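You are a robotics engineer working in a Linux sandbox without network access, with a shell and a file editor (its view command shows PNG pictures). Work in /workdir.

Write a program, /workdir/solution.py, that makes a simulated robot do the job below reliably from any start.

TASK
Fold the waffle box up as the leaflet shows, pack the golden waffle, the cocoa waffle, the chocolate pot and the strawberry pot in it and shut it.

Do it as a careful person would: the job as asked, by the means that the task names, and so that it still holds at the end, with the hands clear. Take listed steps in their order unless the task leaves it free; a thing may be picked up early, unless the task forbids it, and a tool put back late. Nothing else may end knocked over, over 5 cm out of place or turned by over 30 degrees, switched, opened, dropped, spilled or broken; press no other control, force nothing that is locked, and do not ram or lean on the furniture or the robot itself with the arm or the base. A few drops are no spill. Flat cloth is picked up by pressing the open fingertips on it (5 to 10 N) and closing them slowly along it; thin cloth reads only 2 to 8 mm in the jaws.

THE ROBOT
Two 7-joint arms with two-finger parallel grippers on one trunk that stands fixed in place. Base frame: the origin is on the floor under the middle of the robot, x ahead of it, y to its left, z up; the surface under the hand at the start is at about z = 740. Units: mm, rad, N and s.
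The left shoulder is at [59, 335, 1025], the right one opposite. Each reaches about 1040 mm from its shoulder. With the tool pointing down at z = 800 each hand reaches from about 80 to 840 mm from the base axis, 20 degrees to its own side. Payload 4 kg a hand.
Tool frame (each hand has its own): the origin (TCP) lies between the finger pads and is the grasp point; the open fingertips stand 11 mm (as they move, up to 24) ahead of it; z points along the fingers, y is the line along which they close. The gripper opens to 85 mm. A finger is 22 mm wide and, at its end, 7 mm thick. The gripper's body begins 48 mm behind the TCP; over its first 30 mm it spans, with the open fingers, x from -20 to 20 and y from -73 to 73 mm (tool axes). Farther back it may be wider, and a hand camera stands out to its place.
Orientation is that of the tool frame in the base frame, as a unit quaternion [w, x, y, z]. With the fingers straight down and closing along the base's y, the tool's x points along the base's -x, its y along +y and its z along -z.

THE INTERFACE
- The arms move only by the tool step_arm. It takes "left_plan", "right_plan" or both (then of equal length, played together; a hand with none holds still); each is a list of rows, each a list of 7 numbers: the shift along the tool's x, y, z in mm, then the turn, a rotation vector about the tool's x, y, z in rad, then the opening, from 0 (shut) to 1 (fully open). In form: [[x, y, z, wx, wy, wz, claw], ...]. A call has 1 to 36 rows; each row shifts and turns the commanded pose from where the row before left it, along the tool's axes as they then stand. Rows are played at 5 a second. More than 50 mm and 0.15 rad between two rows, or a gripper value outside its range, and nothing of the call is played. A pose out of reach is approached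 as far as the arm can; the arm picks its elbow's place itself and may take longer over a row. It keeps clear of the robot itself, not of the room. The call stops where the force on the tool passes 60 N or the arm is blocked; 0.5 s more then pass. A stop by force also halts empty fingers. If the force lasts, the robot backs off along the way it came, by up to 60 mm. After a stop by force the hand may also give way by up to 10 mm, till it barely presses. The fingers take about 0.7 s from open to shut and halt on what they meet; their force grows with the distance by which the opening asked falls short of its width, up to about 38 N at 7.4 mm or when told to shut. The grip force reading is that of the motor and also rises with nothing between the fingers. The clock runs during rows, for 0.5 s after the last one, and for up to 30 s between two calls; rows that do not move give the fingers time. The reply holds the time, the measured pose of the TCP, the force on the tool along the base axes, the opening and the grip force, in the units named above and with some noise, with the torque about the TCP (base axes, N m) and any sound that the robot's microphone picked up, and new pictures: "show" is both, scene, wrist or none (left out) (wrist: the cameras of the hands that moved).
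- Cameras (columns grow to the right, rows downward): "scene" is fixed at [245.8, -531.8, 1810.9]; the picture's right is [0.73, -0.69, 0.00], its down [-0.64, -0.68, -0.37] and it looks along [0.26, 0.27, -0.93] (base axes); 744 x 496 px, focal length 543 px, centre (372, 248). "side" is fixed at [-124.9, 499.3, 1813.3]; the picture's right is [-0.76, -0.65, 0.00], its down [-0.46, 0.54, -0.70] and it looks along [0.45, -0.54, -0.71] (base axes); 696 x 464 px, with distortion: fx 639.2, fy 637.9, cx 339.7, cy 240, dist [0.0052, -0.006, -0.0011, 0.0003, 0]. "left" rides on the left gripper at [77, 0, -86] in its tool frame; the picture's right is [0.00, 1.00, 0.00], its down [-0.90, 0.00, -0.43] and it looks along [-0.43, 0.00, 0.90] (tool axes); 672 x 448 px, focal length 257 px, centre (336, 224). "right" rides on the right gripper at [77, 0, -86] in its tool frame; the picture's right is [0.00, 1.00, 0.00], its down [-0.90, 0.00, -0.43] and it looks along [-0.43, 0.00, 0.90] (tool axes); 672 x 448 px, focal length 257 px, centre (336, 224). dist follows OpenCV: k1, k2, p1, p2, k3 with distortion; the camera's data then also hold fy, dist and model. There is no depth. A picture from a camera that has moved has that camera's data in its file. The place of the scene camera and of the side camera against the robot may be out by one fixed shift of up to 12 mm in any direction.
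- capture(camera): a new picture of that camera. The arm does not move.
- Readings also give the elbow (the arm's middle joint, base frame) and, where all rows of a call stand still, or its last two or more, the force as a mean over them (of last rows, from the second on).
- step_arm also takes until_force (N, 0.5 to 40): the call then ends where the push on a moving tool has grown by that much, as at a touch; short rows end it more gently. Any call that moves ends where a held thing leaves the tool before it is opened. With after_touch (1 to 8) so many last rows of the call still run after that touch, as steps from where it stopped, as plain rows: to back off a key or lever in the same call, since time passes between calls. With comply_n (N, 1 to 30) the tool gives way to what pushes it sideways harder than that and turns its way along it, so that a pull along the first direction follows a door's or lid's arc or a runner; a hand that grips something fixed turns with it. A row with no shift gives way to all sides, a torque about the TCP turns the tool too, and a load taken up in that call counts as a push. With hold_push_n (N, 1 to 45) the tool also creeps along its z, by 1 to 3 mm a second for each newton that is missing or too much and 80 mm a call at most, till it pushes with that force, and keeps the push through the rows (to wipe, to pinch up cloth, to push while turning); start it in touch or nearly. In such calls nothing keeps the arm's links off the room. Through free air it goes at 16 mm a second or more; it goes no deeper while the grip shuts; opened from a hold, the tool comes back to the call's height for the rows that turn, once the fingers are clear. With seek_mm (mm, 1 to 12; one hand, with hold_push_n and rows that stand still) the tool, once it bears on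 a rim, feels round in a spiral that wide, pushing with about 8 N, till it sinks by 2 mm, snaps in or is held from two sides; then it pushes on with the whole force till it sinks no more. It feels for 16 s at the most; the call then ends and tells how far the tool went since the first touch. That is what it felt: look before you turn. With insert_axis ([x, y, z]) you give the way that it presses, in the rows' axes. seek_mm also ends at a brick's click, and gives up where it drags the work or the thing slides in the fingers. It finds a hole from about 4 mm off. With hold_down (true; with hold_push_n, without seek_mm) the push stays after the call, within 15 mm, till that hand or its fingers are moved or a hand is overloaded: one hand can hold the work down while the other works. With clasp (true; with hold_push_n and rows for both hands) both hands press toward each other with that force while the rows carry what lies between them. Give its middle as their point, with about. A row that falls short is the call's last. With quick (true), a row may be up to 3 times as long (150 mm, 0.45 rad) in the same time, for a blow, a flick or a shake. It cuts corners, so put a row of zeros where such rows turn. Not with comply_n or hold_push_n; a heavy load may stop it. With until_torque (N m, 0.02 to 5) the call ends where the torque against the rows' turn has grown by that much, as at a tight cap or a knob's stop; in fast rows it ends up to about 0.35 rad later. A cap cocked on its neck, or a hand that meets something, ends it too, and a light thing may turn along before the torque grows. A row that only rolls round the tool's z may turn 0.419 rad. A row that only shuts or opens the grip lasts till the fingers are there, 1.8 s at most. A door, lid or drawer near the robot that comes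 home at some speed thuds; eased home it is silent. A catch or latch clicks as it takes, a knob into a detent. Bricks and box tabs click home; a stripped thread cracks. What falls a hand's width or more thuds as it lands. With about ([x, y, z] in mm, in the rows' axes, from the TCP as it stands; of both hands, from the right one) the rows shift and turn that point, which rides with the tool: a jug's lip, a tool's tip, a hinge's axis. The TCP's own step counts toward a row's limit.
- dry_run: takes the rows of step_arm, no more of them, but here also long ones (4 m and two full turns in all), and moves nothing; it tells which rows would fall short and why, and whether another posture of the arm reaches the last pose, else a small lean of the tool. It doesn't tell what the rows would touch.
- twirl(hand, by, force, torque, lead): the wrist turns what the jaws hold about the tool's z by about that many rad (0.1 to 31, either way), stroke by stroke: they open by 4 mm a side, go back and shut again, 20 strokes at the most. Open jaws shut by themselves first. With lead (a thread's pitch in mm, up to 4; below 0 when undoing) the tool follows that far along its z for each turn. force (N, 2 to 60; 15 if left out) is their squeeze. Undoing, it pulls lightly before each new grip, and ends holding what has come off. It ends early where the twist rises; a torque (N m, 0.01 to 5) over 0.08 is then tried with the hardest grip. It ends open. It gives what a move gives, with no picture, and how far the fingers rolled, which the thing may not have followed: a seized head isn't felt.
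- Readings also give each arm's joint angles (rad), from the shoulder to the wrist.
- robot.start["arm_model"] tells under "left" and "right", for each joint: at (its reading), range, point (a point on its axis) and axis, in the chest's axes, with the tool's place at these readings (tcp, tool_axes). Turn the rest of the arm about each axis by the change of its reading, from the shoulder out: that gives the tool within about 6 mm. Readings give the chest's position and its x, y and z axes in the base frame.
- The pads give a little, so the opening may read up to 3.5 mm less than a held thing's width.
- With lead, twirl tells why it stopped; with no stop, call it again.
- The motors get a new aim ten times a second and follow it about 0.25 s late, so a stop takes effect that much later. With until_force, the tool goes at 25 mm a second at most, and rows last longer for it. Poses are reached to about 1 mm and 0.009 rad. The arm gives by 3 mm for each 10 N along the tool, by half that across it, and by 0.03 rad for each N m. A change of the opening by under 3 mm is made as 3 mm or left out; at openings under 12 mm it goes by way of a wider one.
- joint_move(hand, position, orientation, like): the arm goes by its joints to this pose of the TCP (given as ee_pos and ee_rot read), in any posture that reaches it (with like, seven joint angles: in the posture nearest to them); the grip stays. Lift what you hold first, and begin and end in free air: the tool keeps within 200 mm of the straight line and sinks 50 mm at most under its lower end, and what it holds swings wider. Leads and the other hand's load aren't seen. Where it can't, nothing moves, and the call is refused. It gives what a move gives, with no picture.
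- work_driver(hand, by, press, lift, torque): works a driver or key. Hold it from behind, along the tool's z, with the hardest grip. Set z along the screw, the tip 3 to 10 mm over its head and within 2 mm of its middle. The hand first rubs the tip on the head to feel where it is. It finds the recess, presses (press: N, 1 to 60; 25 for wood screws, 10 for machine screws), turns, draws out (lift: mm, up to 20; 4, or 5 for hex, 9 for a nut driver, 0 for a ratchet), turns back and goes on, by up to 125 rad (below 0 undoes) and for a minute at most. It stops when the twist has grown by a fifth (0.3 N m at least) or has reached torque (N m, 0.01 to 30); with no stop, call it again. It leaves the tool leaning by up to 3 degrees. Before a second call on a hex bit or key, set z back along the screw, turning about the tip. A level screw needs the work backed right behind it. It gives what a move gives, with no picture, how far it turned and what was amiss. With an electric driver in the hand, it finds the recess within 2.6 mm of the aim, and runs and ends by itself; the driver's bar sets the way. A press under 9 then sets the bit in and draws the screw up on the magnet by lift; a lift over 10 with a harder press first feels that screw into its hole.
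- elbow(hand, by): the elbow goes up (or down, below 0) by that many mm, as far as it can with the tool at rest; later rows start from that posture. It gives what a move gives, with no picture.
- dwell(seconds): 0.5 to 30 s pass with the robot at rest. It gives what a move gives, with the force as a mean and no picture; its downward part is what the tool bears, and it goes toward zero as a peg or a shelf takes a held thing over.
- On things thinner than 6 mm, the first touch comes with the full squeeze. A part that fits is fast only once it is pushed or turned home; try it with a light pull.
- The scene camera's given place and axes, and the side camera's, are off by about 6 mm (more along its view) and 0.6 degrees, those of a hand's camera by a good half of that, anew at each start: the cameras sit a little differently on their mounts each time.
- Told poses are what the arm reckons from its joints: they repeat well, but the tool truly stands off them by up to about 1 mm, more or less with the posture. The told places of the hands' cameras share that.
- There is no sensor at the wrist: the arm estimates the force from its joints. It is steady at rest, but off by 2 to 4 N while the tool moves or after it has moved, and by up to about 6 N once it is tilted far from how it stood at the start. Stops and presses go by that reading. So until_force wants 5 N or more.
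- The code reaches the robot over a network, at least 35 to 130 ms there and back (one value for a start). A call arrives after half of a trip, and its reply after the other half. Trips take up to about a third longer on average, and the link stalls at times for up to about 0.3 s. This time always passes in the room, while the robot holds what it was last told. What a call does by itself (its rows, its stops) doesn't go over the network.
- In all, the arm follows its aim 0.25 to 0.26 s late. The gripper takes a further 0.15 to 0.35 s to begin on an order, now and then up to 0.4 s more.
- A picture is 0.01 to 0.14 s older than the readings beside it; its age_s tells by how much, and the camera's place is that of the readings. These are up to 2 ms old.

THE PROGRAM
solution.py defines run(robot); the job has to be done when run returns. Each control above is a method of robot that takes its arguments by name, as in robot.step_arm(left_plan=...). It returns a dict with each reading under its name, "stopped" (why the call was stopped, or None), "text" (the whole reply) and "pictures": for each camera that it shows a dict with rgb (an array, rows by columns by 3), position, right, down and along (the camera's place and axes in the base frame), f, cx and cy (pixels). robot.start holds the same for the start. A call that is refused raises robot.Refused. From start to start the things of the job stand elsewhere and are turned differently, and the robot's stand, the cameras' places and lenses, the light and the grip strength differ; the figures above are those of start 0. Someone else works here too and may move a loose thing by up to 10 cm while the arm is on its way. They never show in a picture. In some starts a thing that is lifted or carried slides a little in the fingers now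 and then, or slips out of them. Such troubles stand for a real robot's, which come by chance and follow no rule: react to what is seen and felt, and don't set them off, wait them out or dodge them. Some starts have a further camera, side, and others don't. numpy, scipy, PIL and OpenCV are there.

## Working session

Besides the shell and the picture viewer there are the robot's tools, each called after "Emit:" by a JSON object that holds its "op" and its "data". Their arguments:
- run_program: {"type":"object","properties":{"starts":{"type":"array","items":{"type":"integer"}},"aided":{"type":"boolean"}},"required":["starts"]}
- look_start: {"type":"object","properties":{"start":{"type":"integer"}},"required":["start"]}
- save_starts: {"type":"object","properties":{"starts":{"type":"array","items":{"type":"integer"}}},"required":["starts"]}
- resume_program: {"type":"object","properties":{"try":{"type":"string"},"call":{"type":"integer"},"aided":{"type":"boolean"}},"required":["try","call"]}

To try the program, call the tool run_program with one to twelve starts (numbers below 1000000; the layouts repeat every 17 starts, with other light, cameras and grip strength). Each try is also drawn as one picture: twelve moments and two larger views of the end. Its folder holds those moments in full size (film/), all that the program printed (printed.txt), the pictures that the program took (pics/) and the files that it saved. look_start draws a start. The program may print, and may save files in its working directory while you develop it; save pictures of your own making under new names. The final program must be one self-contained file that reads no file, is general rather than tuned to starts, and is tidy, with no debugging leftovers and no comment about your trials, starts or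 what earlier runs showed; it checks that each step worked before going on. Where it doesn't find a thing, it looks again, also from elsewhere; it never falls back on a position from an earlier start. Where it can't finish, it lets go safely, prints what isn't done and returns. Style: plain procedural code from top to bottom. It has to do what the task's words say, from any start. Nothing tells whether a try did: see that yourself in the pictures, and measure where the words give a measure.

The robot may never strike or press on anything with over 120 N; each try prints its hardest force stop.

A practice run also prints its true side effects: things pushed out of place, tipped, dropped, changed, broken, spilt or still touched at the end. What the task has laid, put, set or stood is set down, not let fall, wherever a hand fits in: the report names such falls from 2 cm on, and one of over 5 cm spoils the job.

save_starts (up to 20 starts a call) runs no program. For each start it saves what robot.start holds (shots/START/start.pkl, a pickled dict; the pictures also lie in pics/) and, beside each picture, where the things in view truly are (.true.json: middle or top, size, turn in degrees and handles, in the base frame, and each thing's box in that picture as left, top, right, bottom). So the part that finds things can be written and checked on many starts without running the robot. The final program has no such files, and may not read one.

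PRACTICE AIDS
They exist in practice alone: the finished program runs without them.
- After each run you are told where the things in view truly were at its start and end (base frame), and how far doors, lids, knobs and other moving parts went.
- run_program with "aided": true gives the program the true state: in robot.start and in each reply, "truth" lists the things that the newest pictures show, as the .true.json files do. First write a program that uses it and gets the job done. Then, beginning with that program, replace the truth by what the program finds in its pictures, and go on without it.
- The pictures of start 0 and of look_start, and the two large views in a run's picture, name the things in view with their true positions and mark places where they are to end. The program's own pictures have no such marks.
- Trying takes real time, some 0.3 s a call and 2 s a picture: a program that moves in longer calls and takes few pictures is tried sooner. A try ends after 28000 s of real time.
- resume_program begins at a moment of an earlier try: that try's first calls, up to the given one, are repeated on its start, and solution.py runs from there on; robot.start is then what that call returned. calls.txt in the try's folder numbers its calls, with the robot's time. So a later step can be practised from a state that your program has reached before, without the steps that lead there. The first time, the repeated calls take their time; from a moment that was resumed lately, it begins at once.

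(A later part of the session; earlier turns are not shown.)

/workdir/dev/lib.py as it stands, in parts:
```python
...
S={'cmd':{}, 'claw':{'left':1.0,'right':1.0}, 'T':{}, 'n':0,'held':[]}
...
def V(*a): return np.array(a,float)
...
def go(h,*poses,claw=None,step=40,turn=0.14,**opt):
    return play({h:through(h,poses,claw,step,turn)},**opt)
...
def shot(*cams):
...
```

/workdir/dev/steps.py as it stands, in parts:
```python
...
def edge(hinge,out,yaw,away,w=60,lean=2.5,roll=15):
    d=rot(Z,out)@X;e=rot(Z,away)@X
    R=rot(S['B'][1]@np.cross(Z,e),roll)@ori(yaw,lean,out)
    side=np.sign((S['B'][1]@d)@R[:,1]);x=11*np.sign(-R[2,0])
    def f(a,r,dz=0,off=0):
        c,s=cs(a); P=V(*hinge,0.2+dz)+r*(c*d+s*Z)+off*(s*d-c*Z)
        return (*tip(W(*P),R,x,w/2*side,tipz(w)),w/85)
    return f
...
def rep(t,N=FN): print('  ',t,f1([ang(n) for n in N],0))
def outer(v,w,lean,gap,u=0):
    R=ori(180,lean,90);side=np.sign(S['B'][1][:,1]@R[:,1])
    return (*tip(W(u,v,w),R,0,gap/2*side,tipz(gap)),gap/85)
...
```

Emit:
{"op": "resume_program", "data": {"try": "025_start12", "call": 52, "aided": true}}

```text
start 12: the program ran to its end; ended at 119 s after 17 calls; force stops 0; side effects: waffle box is still touched; waffle box roll is still touched; waffle box inner is still touched; picture: runs/026_start12/film.png
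truly, at the start (base frame, mm): waffle box middle [427.0, -95.0, 741.0], turned 173.0 degrees; golden waffle middle [527.0, 274.0, 754.0], turned -84.0 degrees; waffle box inside top [427.0, -96.0, 742.0], turned 173.0 degrees; cocoa waffle middle [439.0, 272.0, 754.0], turned -93.0 degrees; chocolate pot middle [353.0, 312.0, 755.0], turned -89.0 degrees; strawberry pot middle [355.0, 228.0, 755.0], turned -89.0 degrees; waffle box right front ear middle [328.0, 38.0, 741.0], turned to -0.0 degrees (shut 90.0, open 0.0); waffle box front wall middle [442.0, 23.0, 741.0], turned to -0.0 degrees (shut 90.0, open 0.0); waffle box wall top middle [446.0, 53.0, 741.0], turned to -0.0 degrees (shut 90.0, open 0.0); waffle box inner wall middle [450.0, 81.0, 741.0], turned to -0.0 degrees (shut 90.0, open 0.0); waffle box right side middle [312.0, -80.0, 741.0], turned to -0.0 degrees (shut 90.0, open 0.0); order tray middle [442.0, 272.0, 746.0], turned -89.0 degrees; waffle box left front ear middle [557.0, 8.0, 741.0], turned to -0.0 degrees (shut 90.0, open 0.0); waffle box left side middle [542.0, -110.0, 741.0], turned to -0.0 degrees (shut 90.0, open 0.0); waffle box right back ear middle [298.0, -198.0, 741.0], turned to 0.0 degrees (shut 90.0, open 0.0); waffle box back wall middle [412.0, -213.0, 741.0], turned to -0.0 degrees (shut 90.0, open 0.0)
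truly, at the end (base frame, mm): waffle box middle [447.0, -180.0, 741.0], turned 176.0 degrees; golden waffle middle [527.0, 274.0, 754.0], turned -84.0 degrees; waffle box inside top [447.0, -182.0, 742.0], turned 176.0 degrees; cocoa waffle middle [439.0, 272.0, 754.0], turned -93.0 degrees; chocolate pot middle [353.0, 312.0, 755.0], turned -89.0 degrees; strawberry pot middle [355.0, 228.0, 755.0], turned -89.0 degrees; waffle box wall top middle [454.0, -75.0, 796.0], turned to -11.0 degrees (shut 90.0, open 0.0); waffle box inner wall middle [453.0, -98.0, 810.0], turned to 88.5 degrees (shut 90.0, open 0.0); waffle box front wall middle [454.0, -82.0, 767.0], turned to 76.4 degrees (shut 90.0, open 0.0); waffle box back wall middle [439.0, -299.0, 741.0], turned to 0.5 degrees (shut 90.0, open 0.0); waffle box left front ear middle [524.0, -95.0, 777.0], turned to 89.1 degrees (shut 90.0, open 0.0); waffle box right front ear middle [385.0, -84.0, 775.0], turned to 85.5 degrees (shut 90.0, open 0.0); waffle box right back ear middle [370.0, -273.0, 775.0], turned to 74.6 degrees (shut 90.0, open 0.0); waffle box left back ear middle [513.0, -282.0, 776.0], turned to 74.9 degrees (shut 90.0, open 0.0); waffle box right side middle [351.0, -174.0, 767.0], turned to 72.1 degrees (shut 90.0, open 0.0); waffle box left side middle [545.0, -187.0, 766.0], turned to 68.7 degrees (shut 90.0, open 0.0)
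truly, parts that move: waffle box right front ear turns from 90 (shut) to 0 (open) degrees: -0 at the start, -8.9 to 157 on the way, 85.5 at the end; waffle box front wall turns from 90 (shut) to 0 (open) degrees: -0 at the start, -0.2 to 89.2 on the way, 76.4 at the end; waffle box wall top turns from 90 (shut) to 0 (open) degrees: -0 at the start, -32.3 to 17.3 on the way, -11 at the end; waffle box inner wall turns from 90 (shut) to 0 (open) degrees: -0 at the start, -0.1 to 156.2 on the way, 88.5 at the end; waffle box right side turns from 90 (shut) to 0 (open) degrees: -0 at the start, -0 to 72.1 on the way, 72.1 at the end; waffle box left front ear turns from 90 (shut) to 0 (open) degrees: -0 at the start, -4.3 to 155.9 on the way, 89.1 at the end; waffle box left side turns from 90 (shut) to 0 (open) degrees: -0 at the start, -0 to 69.4 on the way, 68.7 at the end; waffle box right back ear turns from 90 (shut) to 0 (open) degrees: 0 at the start, 0 to 74.7 on the way, 74.6 at the end
```

```bash
cd /workdir; ./lg; ./last 4
```

```text
runs/026_start12
#53 t=103 L p=-9.9,116.7,16.8 err=1.1,1.5,1.4 e=0.3 F=-3.7,2.9,7.2 w=85.3
#54 t=104 L p=-9.8,109.9,16.6 err=1.2,4.7,1.2 e=0.8 F=-2.7,8.2,9.0 w=85.7
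   catch -0,4,87,64,68,82,80
#55 t=106 L p=-9.9,100.0,48.5 err=1.1,5.0,-0.4 e=0.6 F=-2.0,8.6,5.6 w=85.7
   36 32,5,87,64,68,82,80
#56 t=107 L p=-9.8,82.3,65.3 err=1.2,4.6,4.5 e=0.9 F=-5.0,8.1,12.9 w=85.7
   60 56,6,87,64,68,83,80
#57 t=108 L p=-11.6,52.0,63.6 err=-0.6,-0.5,-1.5 e=0.3 F=-1.7,0.4,1.6 w=85.3
   90 89,1,67,65,69,108,105
#58 shot box [447.0, -180.0, 741.0] 176.0 tilt 0 bw=0 fw=89 iw=67 lbe=75 lfe=108 ls=65 rbe=75 rfe=105 rs=69 wt=1 
#59 t=110 L p=0.8,89.4,73.7 err=0.8,4.3,-1.1 e=0.9 F=-2.1,6.4,2.1 w=53.1
   over 75,-32,104,66,69,85,84
#60 shot box [447.0, -180.0, 741.0] 176.0 tilt 0 bw=0 fw=75 iw=104 lbe=75 lfe=85 ls=66 rbe=75 rfe=84 rs=69 wt=-32 
#61 t=112 L p=1.0,75.1,71.5 err=1.0,-2.1,0.5 e=1.0 F=-0.7,-3.2,1.8 w=52.7
   40 84,-17,94,67,70,104,101
#62 t=113 L p=0.7,68.9,68.9 err=0.7,-6.1,5.5 e=1.3 F=-0.3,-5.5,9.2 w=52.5
   36 88,-9,88,69,72,113,110
#63 t=114 L p=0.6,73.4,68.1 err=0.6,-5.6,12.0 e=0.7 F=-5.0,-2.7,20.0 w=51.7
   28 84,-8,89,69,72,108,104
#64 t=115 L p=1.6,83.5,56.9 err=1.6,0.5,8.4 e=0.3 F=-1.3,3.4,11.7 w=46.4
   20 78,-17,91,68,71,90,87
#65 t=117 L p=1.7,84.7,54.1 err=1.7,-1.3,11.4 e=0.4 F=-2.6,2.4,21.1 w=47.2
   14 80,-15,90,68,72,92,89
#66 t=118 L p=2.0,85.1,53.1 err=2.0,-3.9,14.4 e=0.7 F=-4.5,-0.3,23.2 w=47.7
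   8 79,-15,90,68,72,92,89
#67 t=119 L p=1.7,87.6,52.4 err=1.7,-5.4,14.0 e=1.0 F=-3.6,-0.2,23.2 w=48.1
   0 77,-11,88,69,72,89,86
#69 shot box [447.0, -180.0, 741.0] 176.0 tilt 0 bw=0 fw=76 iw=88 lbe=75 lfe=89 ls=69 rbe=75 rfe=86 rs=72 wt=-11 
```

View /workdir/v/a.png

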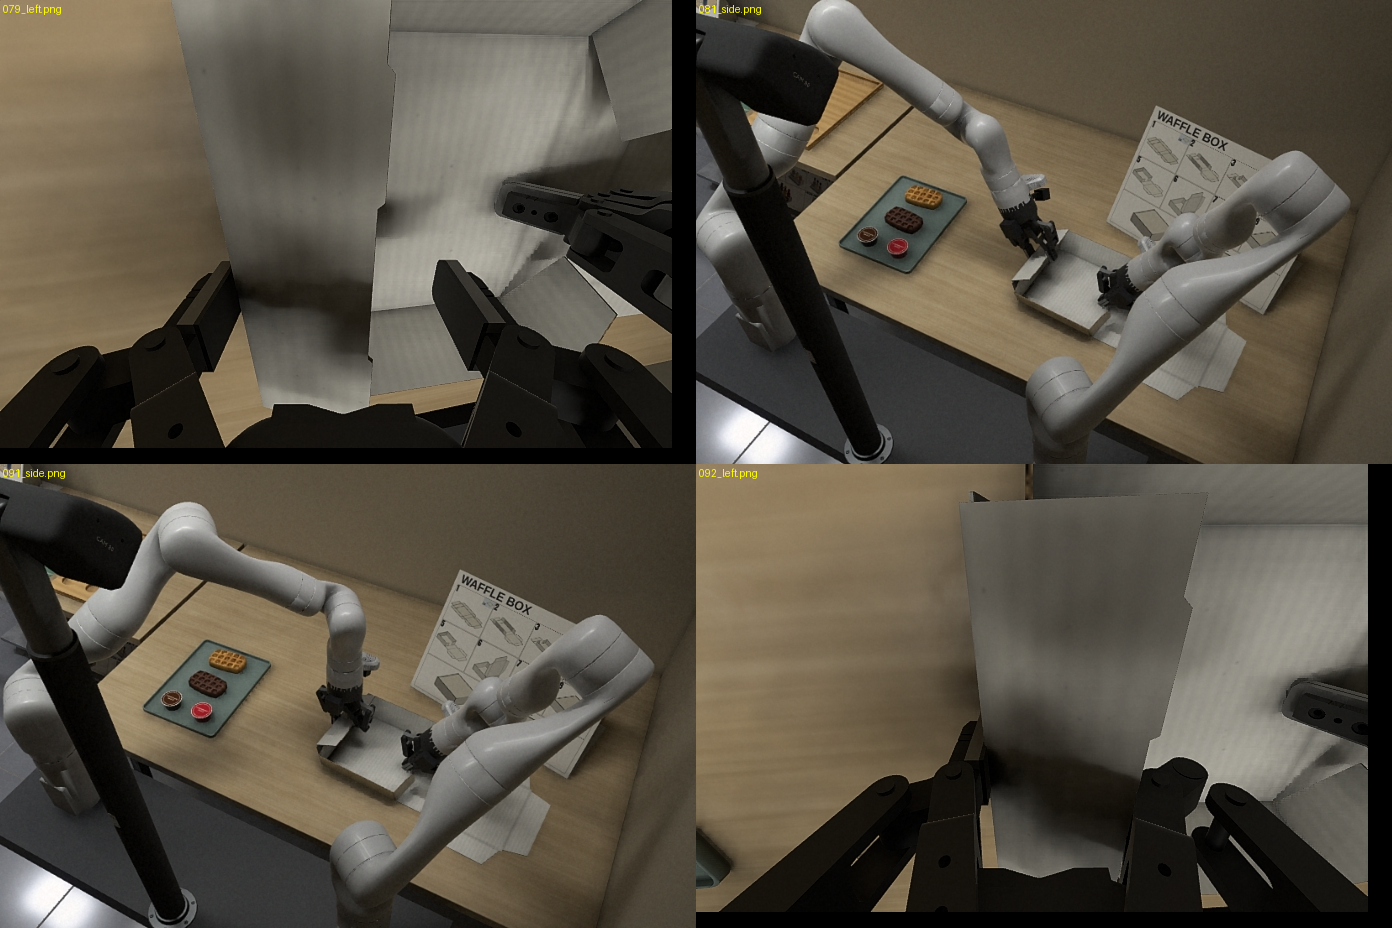

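```bash
cd /workdir
cat > dev/e1.py <<'E'
def main():
    h='left';L=59.7
    f=edge((0,92),90,180,180,lean=8,w=85,roll=0)
    go(h,f(75,L-8,0,1),f(60,L-4,0,1),f(45,L+4,0,1),f(40,L+14),f(40,L+14,65));rep('rest')
    go(h,outer(153,105,0,36),outer(153,85,0,36))
    shot(h)
    for v,w,gap in ((153,68,36),(130,70,36),(107,68,36),(101,56,35),(96,46,32),(93.5,38,26),(93.5,30,19),(93.5,22,12),(93.5,16,7),(93.5,16,0)):
        go(h,outer(v,w,0,gap),outer(v,w,0,gap));rep((v,w,gap))
        if gap==26: shot(h)
    shot('side',h)
E
./mk dev/lib.py dev/steps.py dev/e1.py -r 026 57
```

```text
runs/026_start12 state at 57
```

Emit:
{"op": "resume_program", "data": {"try": "026_start12", "call": 57, "aided": true}}

```text
start 12: the program ran to its end; ended at 125 s after 17 calls; force stops 0; side effects: waffle box is still touched; waffle box inner is still touched; picture: runs/027_start12/film.png
truly, at the start (base frame, mm): waffle box middle [427.0, -95.0, 741.0], turned 173.0 degrees; golden waffle middle [527.0, 274.0, 754.0], turned -84.0 degrees; waffle box inside top [427.0, -96.0, 742.0], turned 173.0 degrees; cocoa waffle middle [439.0, 272.0, 754.0], turned -93.0 degrees; chocolate pot middle [353.0, 312.0, 755.0], turned -89.0 degrees; strawberry pot middle [355.0, 228.0, 755.0], turned -89.0 degrees; waffle box right front ear middle [328.0, 38.0, 741.0], turned to -0.0 degrees (shut 90.0, open 0.0); waffle box front wall middle [442.0, 23.0, 741.0], turned to -0.0 degrees (shut 90.0, open 0.0); waffle box wall top middle [446.0, 53.0, 741.0], turned to -0.0 degrees (shut 90.0, open 0.0); waffle box inner wall middle [450.0, 81.0, 741.0], turned to -0.0 degrees (shut 90.0, open 0.0); waffle box right side middle [312.0, -80.0, 741.0], turned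 to -0.0 degrees (shut 90.0, open 0.0); order tray middle [442.0, 272.0, 746.0], turned -89.0 degrees; waffle box left front ear middle [557.0, 8.0, 741.0], turned to -0.0 degrees (shut 90.0, open 0.0); waffle box left side middle [542.0, -110.0, 741.0], turned to -0.0 degrees (shut 90.0, open 0.0); waffle box right back ear middle [298.0, -198.0, 741.0], turned to 0.0 degrees (shut 90.0, open 0.0); waffle box back wall middle [412.0, -213.0, 741.0], turned to -0.0 degrees (shut 90.0, open 0.0)
truly, at the end (base frame, mm): waffle box middle [447.0, -180.0, 741.0], turned 176.0 degrees; golden waffle middle [527.0, 274.0, 754.0], turned -84.0 degrees; waffle box inside top [447.0, -182.0, 742.0], turned 176.0 degrees; cocoa waffle middle [439.0, 272.0, 754.0], turned -93.0 degrees; chocolate pot middle [353.0, 312.0, 755.0], turned -89.0 degrees; strawberry pot middle [355.0, 228.0, 755.0], turned -89.0 degrees; waffle box inner wall middle [455.0, -70.0, 789.0], turned to 113.1 degrees (shut 90.0, open 0.0); waffle box front wall middle [455.0, -68.0, 759.0], turned to 41.8 degrees (shut 90.0, open 0.0); waffle box wall top middle [456.0, -47.0, 779.0], turned to 6.8 degrees (shut 90.0, open 0.0); waffle box back wall middle [439.0, -299.0, 741.0], turned to 0.5 degrees (shut 90.0, open 0.0); waffle box right front ear middle [388.0, -94.0, 772.0], turned to 105.0 degrees (shut 90.0, open 0.0); waffle box right back ear middle [375.0, -273.0, 772.0], turned to 74.6 degrees (shut 90.0, open 0.0); waffle box left front ear middle [522.0, -103.0, 775.0], turned to 104.3 degrees (shut 90.0, open 0.0); waffle box left back ear middle [510.0, -282.0, 774.0], turned to 74.9 degrees (shut 90.0, open 0.0); waffle box right side middle [354.0, -174.0, 768.0], turned to 80.0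 degrees (shut 90.0, open 0.0); waffle box left side middle [543.0, -187.0, 767.0], turned to 73.1 degrees (shut 90.0, open 0.0)
truly, parts that move: waffle box right front ear turns from 90 (shut) to 0 (open) degrees: -0 at the start, -0 to 118.8 on the way, 105 at the end; waffle box front wall turns from 90 (shut) to 0 (open) degrees: -0 at the start, -0.1 to 89.2 on the way, 41.8 at the end; waffle box wall top turns from 90 (shut) to 0 (open) degrees: -0 at the start, -0 to 6.8 on the way, 6.8 at the end; waffle box inner wall turns from 90 (shut) to 0 (open) degrees: -0 at the start, -0 to 113.1 on the way, 113.1 at the end; waffle box right side turns from 90 (shut) to 0 (open) degrees: -0 at the start, -0 to 80 on the way, 80 at the end; waffle box left front ear turns from 90 (shut) to 0 (open) degrees: -0 at the start, -0 to 122.3 on the way, 104.3 at the end; waffle box left side turns from 90 (shut) to 0 (open) degrees: -0 at the start, -0 to 73.7 on the way, 73.1 at the end; waffle box right back ear turns from 90 (shut) to 0 (open) degrees: 0 at the start, 0 to 74.6 on the way, 74.6 at the end
```

```bash
cd /workdir; ./lg; ./last 4 0.8
```

```text
runs/027_start12
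#58 t=110 L p=-10.7,107.7,129.0 err=0.3,-0.2,-0.8 e=0.3 F=-2.1,-0.6,0.7 w=85.3
   rest 41,2,67,65,69,82,80
#59 t=111 L p=0.2,134.7,107.1 err=0.2,-0.3,-1.3 e=0.4 F=-1.6,-0.3,-0.1 w=36.3
#60 shot box [447.0, -180.0, 741.0] 176.0 tilt 0 bw=0 fw=41 iw=67 lbe=75 lfe=82 ls=65 rbe=75 rfe=80 rs=69 wt=2 
#61 t=112 L p=0.8,134.7,90.5 err=0.8,-0.3,-0.9 e=0.4 F=-0.6,-1.3,-0.2 w=36.3
   (153, 68, 36) 41,2,67,65,69,82,80
#62 t=114 L p=-0.5,111.5,92.5 err=-0.5,-0.5,-0.9 e=0.4 F=0.1,-1.4,1.0 w=36.3
   (130, 70, 36) 41,2,67,65,69,82,80
#63 t=114 L p=-0.0,88.4,90.8 err=-0.0,-0.6,-0.6 e=0.4 F=-2.1,-0.0,0.7 w=36.3
   (107, 68, 36) 47,5,85,65,69,82,80
#64 t=116 L p=0.6,83.3,83.9 err=0.6,-0.2,4.4 e=0.2 F=-2.4,1.9,10.1 w=36.8
   (101, 56, 35) 46,6,97,66,69,85,82
#65 t=117 L p=0.8,77.3,76.7 err=0.8,-2.7,6.9 e=0.7 F=-1.0,0.6,13.6 w=36.3
   (96, 46, 32) 68,6,98,71,74,122,118
#66 t=119 L p=1.1,74.5,70.9 err=1.1,-6.0,8.7 e=1.3 F=-0.0,-4.0,12.4 w=32.3
   (93.5, 38, 26) 67,6,99,72,74,122,119
#67 shot box [447.0, -180.0, 741.0] 176.0 tilt 0 bw=0 fw=67 iw=99 lbe=75 lfe=122 ls=72 rbe=75 rfe=118 rs=74 wt=6 
#68 t=120 L p=1.2,77.8,65.3 err=1.2,-6.2,10.7 e=1.1 F=-1.1,-1.8,4.1 w=31.3 STOP stopped in row 2 (left hand): the held thing left the tool; the commanded pose is now the 
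#69 t=121 L p=1.4,79.9,65.0 err=1.4,-4.1,10.4 e=0.7 F=-3.3,-3.6,16.3 w=31.3
   (93.5, 30, 19) 59,6,101,72,74,114,110
#70 t=123 L p=1.2,86.2,51.4 err=1.2,-1.3,4.7 e=0.4 F=-0.7,-0.8,8.7 w=35.3
   (93.5, 22, 12) 52,6,104,73,76,109,105
#71 t=124 L p=1.5,92.4,43.1 err=1.5,2.4,2.4 e=0.4 F=-1.4,3.7,6.9 w=35.3
   (93.5, 16, 7) 44,7,112,74,80,108,106
#72 t=124 L p=1.5,93.7,42.1 err=1.5,0.2,1.7 e=0.0 F=-0.6,1.1,4.3 w=35.3
   (93.5, 16, 0) 42,7,113,73,80,104,105
#74 shot box [447.0, -180.0, 741.0] 176.0 tilt 0 bw=0 fw=42 iw=113 lbe=75 lfe=104 ls=73 rbe=75 rfe=105 rs=80 wt=7 
```

View /workdir/v/a.png

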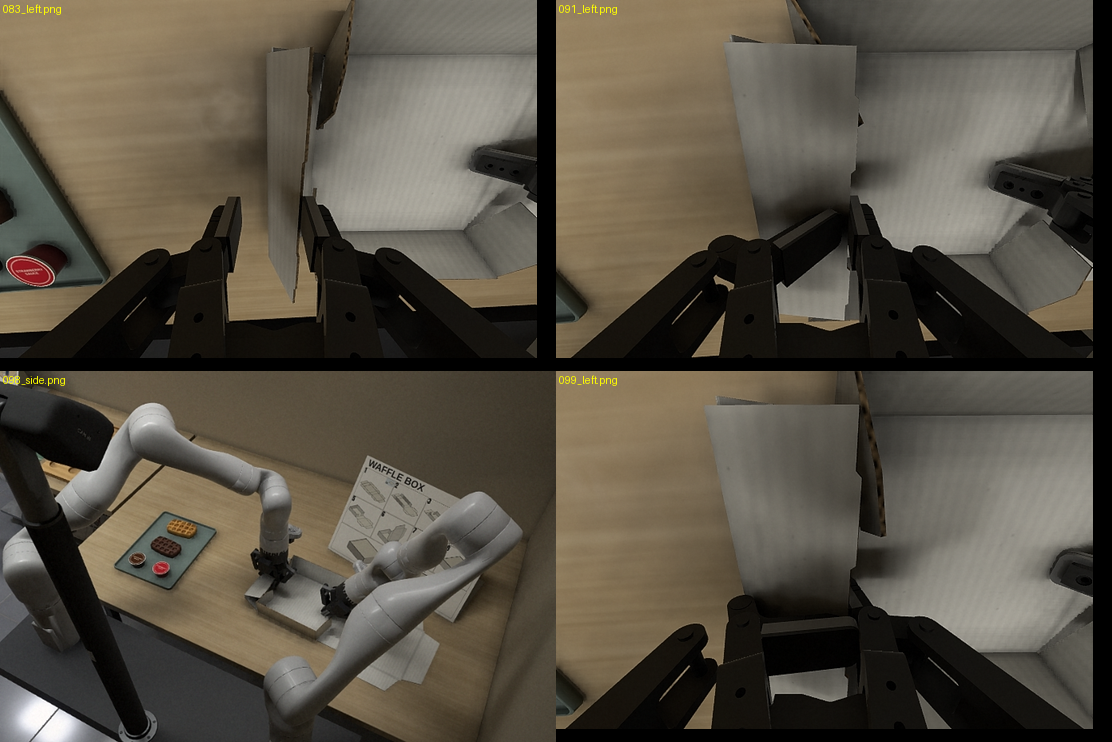

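```bash
cd /workdir
cat > dev/e1.py <<'E'
def main():
    h='left';S['q']=1
    go(h,outer(93,50,42,85),outer(93,50,42,40),outer(93,50,42,40));rep('over')
    shot('side')
    for w,lean,gap in ((50,28,40),(48,15,39),(46,5,38),(42,0,35),(35,0,30),(28,0,23),(22,0,16),(18,0,9),(18,0,0)):
        go(h,outer(93,w,lean,gap),outer(93,w,lean,gap));rep((w,lean,gap))
        if gap==30: shot(h)
        S['q']=0
    shot('side',h)
E
./mk dev/lib.py dev/steps.py dev/e1.py -r 026 57
```

```text
runs/026_start12 state at 57
```

Emit:
{"op": "resume_program", "data": {"try": "026_start12", "call": 57, "aided": true}}

```text
start 12: the program ran to its end; ended at 120 s after 14 calls; force stops 0; side effects: waffle box is still touched; waffle box roll is still touched; waffle box inner is still touched; picture: runs/028_start12/film.png
truly, at the start (base frame, mm): waffle box middle [427.0, -95.0, 741.0], turned 173.0 degrees; golden waffle middle [527.0, 274.0, 754.0], turned -84.0 degrees; waffle box inside top [427.0, -96.0, 742.0], turned 173.0 degrees; cocoa waffle middle [439.0, 272.0, 754.0], turned -93.0 degrees; chocolate pot middle [353.0, 312.0, 755.0], turned -89.0 degrees; strawberry pot middle [355.0, 228.0, 755.0], turned -89.0 degrees; waffle box right front ear middle [328.0, 38.0, 741.0], turned to -0.0 degrees (shut 90.0, open 0.0); waffle box front wall middle [442.0, 23.0, 741.0], turned to -0.0 degrees (shut 90.0, open 0.0); waffle box wall top middle [446.0, 53.0, 741.0], turned to -0.0 degrees (shut 90.0, open 0.0); waffle box inner wall middle [450.0, 81.0, 741.0], turned to -0.0 degrees (shut 90.0, open 0.0); waffle box right side middle [312.0, -80.0, 741.0], turned to -0.0 degrees (shut 90.0, open 0.0); order tray middle [442.0, 272.0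, 746.0], turned -89.0 degrees; waffle box left front ear middle [557.0, 8.0, 741.0], turned to -0.0 degrees (shut 90.0, open 0.0); waffle box left side middle [542.0, -110.0, 741.0], turned to -0.0 degrees (shut 90.0, open 0.0); waffle box right back ear middle [298.0, -198.0, 741.0], turned to 0.0 degrees (shut 90.0, open 0.0); waffle box back wall middle [412.0, -213.0, 741.0], turned to -0.0 degrees (shut 90.0, open 0.0)
truly, at the end (base frame, mm): waffle box middle [447.0, -180.0, 741.0], turned 176.0 degrees; golden waffle middle [527.0, 274.0, 754.0], turned -84.0 degrees; waffle box inside top [447.0, -181.0, 742.0], turned 176.0 degrees; cocoa waffle middle [439.0, 272.0, 754.0], turned -93.0 degrees; chocolate pot middle [353.0, 312.0, 755.0], turned -89.0 degrees; strawberry pot middle [355.0, 228.0, 755.0], turned -89.0 degrees; waffle box inner wall middle [453.0, -94.0, 794.0], turned to 129.0 degrees (shut 90.0, open 0.0); waffle box wall top middle [454.0, -69.0, 794.0], turned to -16.3 degrees (shut 90.0, open 0.0); waffle box front wall middle [454.0, -79.0, 767.0], turned to 71.1 degrees (shut 90.0, open 0.0); waffle box back wall middle [439.0, -299.0, 741.0], turned to 0.2 degrees (shut 90.0, open 0.0); waffle box left back ear middle [500.0, -281.0, 767.0], turned to 74.9 degrees (shut 90.0, open 0.0); waffle box right back ear middle [380.0, -273.0, 767.0], turned to 74.6 degrees (shut 90.0, open 0.0); waffle box left front ear middle [513.0, -105.0, 767.0], turned to 111.7 degrees (shut 90.0, open 0.0); waffle box right front ear middle [394.0, -89.0, 767.0], turned to 95.6 degrees (shut 90.0, open 0.0); waffle box left side middle [535.0, -186.0, 768.0], turned to 91.5 degrees (shut 90.0, open 0.0); waffle box right side middle [359.0, -174.0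, 768.0], turned to 90.5 degrees (shut 90.0, open 0.0)
truly, parts that move: waffle box right front ear turns from 90 (shut) to 0 (open) degrees: -0 at the start, -0 to 124.4 on the way, 95.6 at the end; waffle box front wall turns from 90 (shut) to 0 (open) degrees: -0 at the start, -0 to 93.8 on the way, 71.1 at the end; waffle box wall top turns from 90 (shut) to 0 (open) degrees: -0 at the start, -57.1 to 1.4 on the way, -16.3 at the end; waffle box inner wall turns from 90 (shut) to 0 (open) degrees: -0 at the start, -0 to 129 on the way, 129 at the end; waffle box right side turns from 90 (shut) to 0 (open) degrees: -0 at the start, -0 to 90.6 on the way, 90.5 at the end; waffle box left front ear turns from 90 (shut) to 0 (open) degrees: -0 at the start, -0 to 129.2 on the way, 111.7 at the end; waffle box left side turns from 90 (shut) to 0 (open) degrees: -0 at the start, -0 to 91.6 on the way, 91.5 at the end; waffle box right back ear turns from 90 (shut) to 0 (open) degrees: 0 at the start, 0 to 74.6 on the way, 74.6 at the end
```

```bash
cd /workdir; ./lg; ./last 4 0.8
```

```text
runs/028_start12
#58 t=110 L p=1.1,96.9,79.0 err=1.1,3.5,-1.4 e=0.1 F=-4.1,4.5,2.3 w=54.0 q=-2,56,-46,103,-8,15,-11
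   over 75,-50,118,66,69,84,84
#59 shot box [447.0, -180.0, 741.0] 176.0 tilt 0 bw=0 fw=76 iw=124 lbe=75 lfe=85 ls=66 rbe=75 rfe=84 rs=69 wt=-57 
#60 t=111 L p=1.3,86.6,78.3 err=1.3,0.5,-1.3 e=1.0 F=-0.5,-0.6,0.2 w=53.1 q=16,48,-29,96,-8,26,-23
   (50, 28, 40) 80,-42,118,67,70,98,95
#61 t=112 L p=1.1,75.2,76.8 err=1.1,-5.0,1.5 e=1.7 F=-0.7,-5.8,2.8 w=53.1
   (48, 15, 39) 87,-27,107,70,72,112,109
#62 t=114 L p=1.2,67.6,75.7 err=1.2,-8.4,5.0 e=2.5 F=1.4,-9.8,5.9 w=53.1
   (46, 5, 38) 91,-17,100,74,75,123,119
#63 t=114 L p=1.3,63.9,74.1 err=1.3,-11.6,8.6 e=2.9 F=1.8,-12.4,8.1 w=53.1
   (42, 0, 35) 94,-14,99,77,78,129,124
#64 t=115 L p=1.1,64.8,74.2 err=1.1,-13.2,15.3 e=2.8 F=0.6,-12.0,16.2 w=53.1
   (35, 0, 30) 93,-14,100,77,78,128,124
#65 shot box [447.0, -180.0, 741.0] 176.0 tilt 0 bw=0 fw=93 iw=100 lbe=75 lfe=128 ls=77 rbe=75 rfe=124 rs=78 wt=-14 
#66 t=116 L p=1.0,65.9,74.0 err=1.0,-15.6,21.6 e=3.0 F=-1.8,-12.1,25.5 w=53.1
   (28, 0, 23) 92,-14,101,77,78,128,123
#67 t=117 L p=1.4,68.3,69.3 err=1.4,-16.7,22.6 e=2.7 F=-4.5,-14.4,29.0 w=53.1
   (22, 0, 16) 90,-14,104,78,79,127,121
#68 t=118 L p=1.6,85.4,51.1 err=1.6,-3.1,8.4 e=0.7 F=-1.2,1.3,13.7 w=52.5
   (18, 0, 9) 72,-16,129,92,91,113,99
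#69 t=119 L p=1.4,86.2,51.0 err=1.4,-6.8,8.6 e=1.2 F=1.5,-4.4,13.2 w=52.5
   (18, 0, 0) 71,-16,129,92,90,112,96
#71 shot box [447.0, -180.0, 741.0] 176.0 tilt 0 bw=0 fw=71 iw=129 lbe=75 lfe=112 ls=92 rbe=75 rfe=96 rs=90 wt=-16 
```

View /workdir/v/a.png

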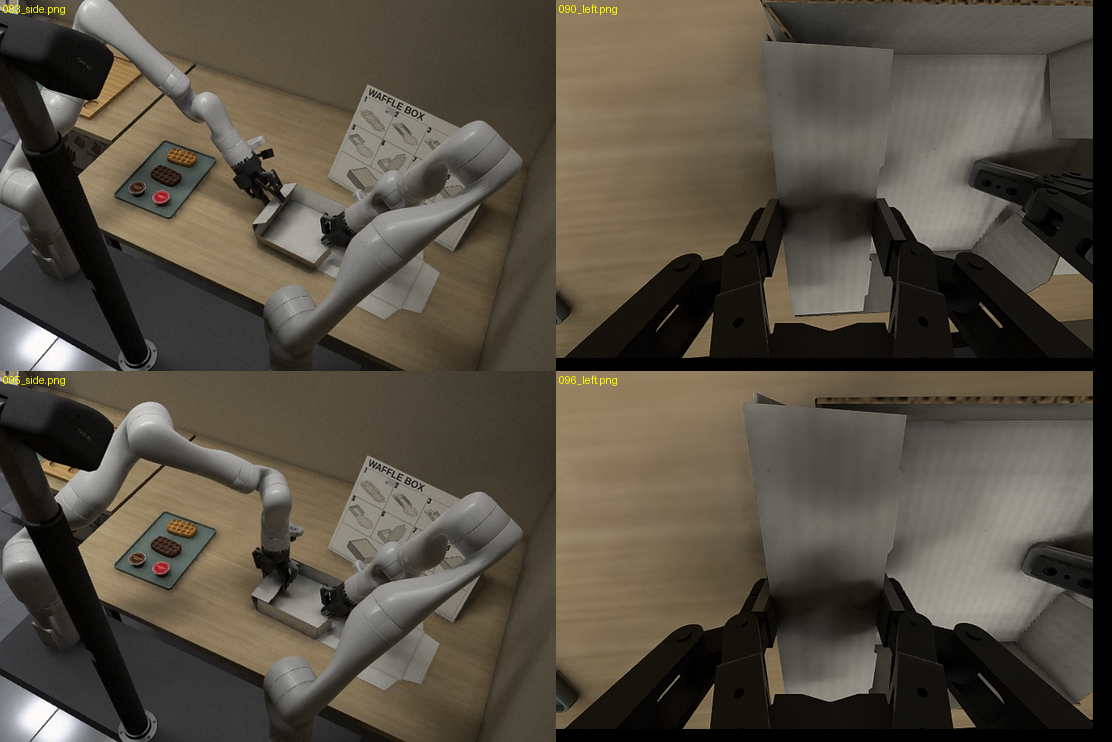

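```bash
cd /workdir; cat >> dev/steps.py <<'E'
def ramp(f,keys,steps):
    "poses f(*values) for values interpolated through keys, with steps rows between each pair"
    out=[]
    for a,b,n in zip(keys,keys[1:],steps):
        out+=[f(*(V(*a)+(V(*b)-V(*a))*k/n)) for k in range(1,n+1)]
    return out
E
cat > dev/e1.py <<'E'
def main():
    h='left';S['q']=0
    go(h,outer(92,50,42,85))
    go(h,*ramp(outer,[(92,50,42,85),(92,50,42,40)],[10]));rep('over')
    shot('side')
    keys=[(92,50,42,40),(92,50,28,40),(92,48,15,40),(92,46,5,37),(92,42,0,34),(92.5,35,0,29),(93,28,0,22),(93,22,0,15),(93,18,0,8),(93,18,0,0)]
    for a,b in zip(keys,keys[1:]):
        go(h,*ramp(outer,[a,b],[2]));rep(b)
        if b[3]==29: shot(h)
    shot('side',h)
E
./mk dev/lib.py dev/steps.py dev/e1.py -r 026 57
```

```text
runs/026_start12 state at 57
```

Emit:
{"op": "resume_program", "data": {"try": "026_start12", "call": 57, "aided": true}}

```text
start 12: the program ran to its end; ended at 124 s after 14 calls; force stops 0; side effects: waffle box is still touched; waffle box inner is still touched; picture: runs/029_start12/film.png
truly, at the start (base frame, mm): waffle box middle [427.0, -95.0, 741.0], turned 173.0 degrees; golden waffle middle [527.0, 274.0, 754.0], turned -84.0 degrees; waffle box inside top [427.0, -96.0, 742.0], turned 173.0 degrees; cocoa waffle middle [439.0, 272.0, 754.0], turned -93.0 degrees; chocolate pot middle [353.0, 312.0, 755.0], turned -89.0 degrees; strawberry pot middle [355.0, 228.0, 755.0], turned -89.0 degrees; waffle box right front ear middle [328.0, 38.0, 741.0], turned to -0.0 degrees (shut 90.0, open 0.0); waffle box front wall middle [442.0, 23.0, 741.0], turned to -0.0 degrees (shut 90.0, open 0.0); waffle box wall top middle [446.0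, 53.0, 741.0], turned to -0.0 degrees (shut 90.0, open 0.0); waffle box inner wall middle [450.0, 81.0, 741.0], turned to -0.0 degrees (shut 90.0, open 0.0); waffle box right side middle [312.0, -80.0, 741.0], turned to -0.0 degrees (shut 90.0, open 0.0); order tray middle [442.0, 272.0, 746.0], turned -89.0 degrees; waffle box left front ear middle [557.0, 8.0, 741.0], turned to -0.0 degrees (shut 90.0, open 0.0); waffle box left side middle [542.0, -110.0, 741.0], turned to -0.0 degrees (shut 90.0, open 0.0); waffle box right back ear middle [298.0, -198.0, 741.0], turned to 0.0 degrees (shut 90.0, open 0.0); waffle box back wall middle [412.0, -213.0, 741.0], turned to -0.0 degrees (shut 90.0, open 0.0)
truly, at the end (base frame, mm): waffle box middle [447.0, -180.0, 741.0], turned 176.0 degrees; golden waffle middle [527.0, 274.0, 754.0], turned -84.0 degrees; waffle box inside top [447.0, -181.0, 742.0], turned 176.0 degrees; cocoa waffle middle [439.0, 272.0, 754.0], turned -93.0 degrees; chocolate pot middle [353.0, 312.0, 755.0], turned -89.0 degrees; strawberry pot middle [355.0, 228.0, 755.0], turned -89.0 degrees; waffle box wall top middle [453.0, -93.0, 797.0], turned to 5.1 degrees (shut 90.0, open 0.0); waffle box inner wall middle [452.0, -120.0, 800.0], turned to 79.2 degrees (shut 90.0, open 0.0); waffle box back wall middle [439.0, -299.0, 741.0], turned to 0.6 degrees (shut 90.0, open 0.0); waffle box front wall middle [454.0, -90.0, 768.0], turned to 94.1 degrees (shut 90.0, open 0.0); waffle box right back ear middle [375.0, -273.0, 772.0], turned to 74.6 degrees (shut 90.0, open 0.0); waffle box left back ear middle [507.0, -282.0, 772.0], turned to 74.9 degrees (shut 90.0, open 0.0); waffle box left front ear middle [521.0, -110.0, 772.0], turned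 to 119.8 degrees (shut 90.0, open 0.0); waffle box right front ear middle [386.0, -98.0, 772.0], turned to 113.6 degrees (shut 90.0, open 0.0); waffle box right side middle [355.0, -174.0, 768.0], turned to 80.3 degrees (shut 90.0, open 0.0); waffle box left side middle [541.0, -187.0, 768.0], turned to 79.3 degrees (shut 90.0, open 0.0)
truly, parts that move: waffle box right front ear turns from 90 (shut) to 0 (open) degrees: -0 at the start, -0 to 121.4 on the way, 113.6 at the end; waffle box front wall turns from 90 (shut) to 0 (open) degrees: -0 at the start, -0 to 96.2 on the way, 94.1 at the end; waffle box wall top turns from 90 (shut) to 0 (open) degrees: -0 at the start, -0 to 14.6 on the way, 5.1 at the end; waffle box inner wall turns from 90 (shut) to 0 (open) degrees: -0 at the start, -0 to 79.2 on the way, 79.2 at the end; waffle box right side turns from 90 (shut) to 0 (open) degrees: -0 at the start, -0 to 80.5 on the way, 80.3 at the end; waffle box left front ear turns from 90 (shut) to 0 (open) degrees: -0 at the start, -0 to 127.1 on the way, 119.8 at the end; waffle box left side turns from 90 (shut) to 0 (open) degrees: -0 at the start, -0 to 79.8 on the way, 79.3 at the end; waffle box right back ear turns from 90 (shut) to 0 (open) degrees: 0 at the start, 0 to 74.6 on the way, 74.6 at the end
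```

```bash
cd /workdir; ./lg; ./last 4 0.7
```

```text
runs/029_start12
#58 t=110 L p=0.2,67.7,86.8 err=0.2,-0.4,-0.1 e=0.1 F=-1.6,-0.3,1.5 w=85.3
#59 t=112 L p=0.5,92.3,79.6 err=0.5,-0.2,-0.8 e=0.5 F=-3.3,-0.7,2.9 w=40.7
   over 89,2,61,69,72,102,99
#60 shot box [447.0, -180.0, 741.0] 176.0 tilt 0 bw=0 fw=89 iw=61 lbe=75 lfe=102 ls=69 rbe=75 rfe=99 rs=72 wt=2 
#61 t=113 L p=0.0,84.9,79.3 err=0.0,-0.2,-0.3 e=0.5 F=-2.1,-1.6,4.2 w=40.7
   (92, 50, 28, 40) 93,3,68,72,75,112,108
#62 t=114 L p=0.7,77.8,81.1 err=0.7,-0.8,5.8 e=0.9 F=-3.9,1.1,8.4 w=41.2
   (92, 48, 15, 40) 96,6,68,74,77,120,115
#63 t=116 L p=1.0,69.2,83.3 err=1.0,-6.4,12.5 e=1.9 F=-3.5,-3.6,16.9 w=38.9
   (92, 46, 5, 37) 96,7,69,75,78,122,116
#64 t=117 L p=0.9,65.6,83.6 err=0.9,-9.4,18.0 e=1.9 F=-3.5,-5.0,24.9 w=36.8
   (92, 42, 0, 34) 96,8,71,76,78,123,117
#65 t=118 L p=0.9,66.6,84.2 err=0.9,-11.4,25.2 e=2.5 F=-7.1,-4.1,35.7 w=31.3
   (92.5, 35, 0, 29) 96,9,71,77,79,124,118
#66 shot box [447.0, -180.0, 741.0] 176.0 tilt 0 bw=0 fw=96 iw=71 lbe=75 lfe=124 ls=77 rbe=75 rfe=118 rs=79 wt=9 
#67 t=119 L p=1.3,67.5,84.5 err=1.3,-14.5,32.0 e=2.8 F=-5.9,-7.0,43.4 w=23.9
   (93, 28, 0, 22) 96,10,72,78,79,125,119
#68 t=120 L p=2.1,70.9,84.1 err=2.1,-14.6,37.4 e=2.4 F=-8.5,-4.9,54.1 w=16.4
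   (93, 22, 0, 15) 96,11,72,79,80,126,120
#69 t=122 L p=2.6,75.0,83.6 err=2.6,-14.0,40.9 e=2.5 F=-12.4,-0.5,60.3 w=9.2
   (93, 18, 0, 8) 96,15,69,80,80,127,121
#70 t=124 L p=3.6,77.7,84.8 err=3.6,-15.3,42.4 e=3.0 F=-2.6,1.1,6.4 w=2.1 STOP stopped in row 2 (left hand): the arm was blocked; the commanded pose is now the measured 
ABORT
#71 shot box [447.0, -180.0, 741.0] 176.0 tilt 0 bw=1 fw=94 iw=79 lbe=75 lfe=120 ls=79 rbe=75 rfe=114 rs=80 wt=5 
```

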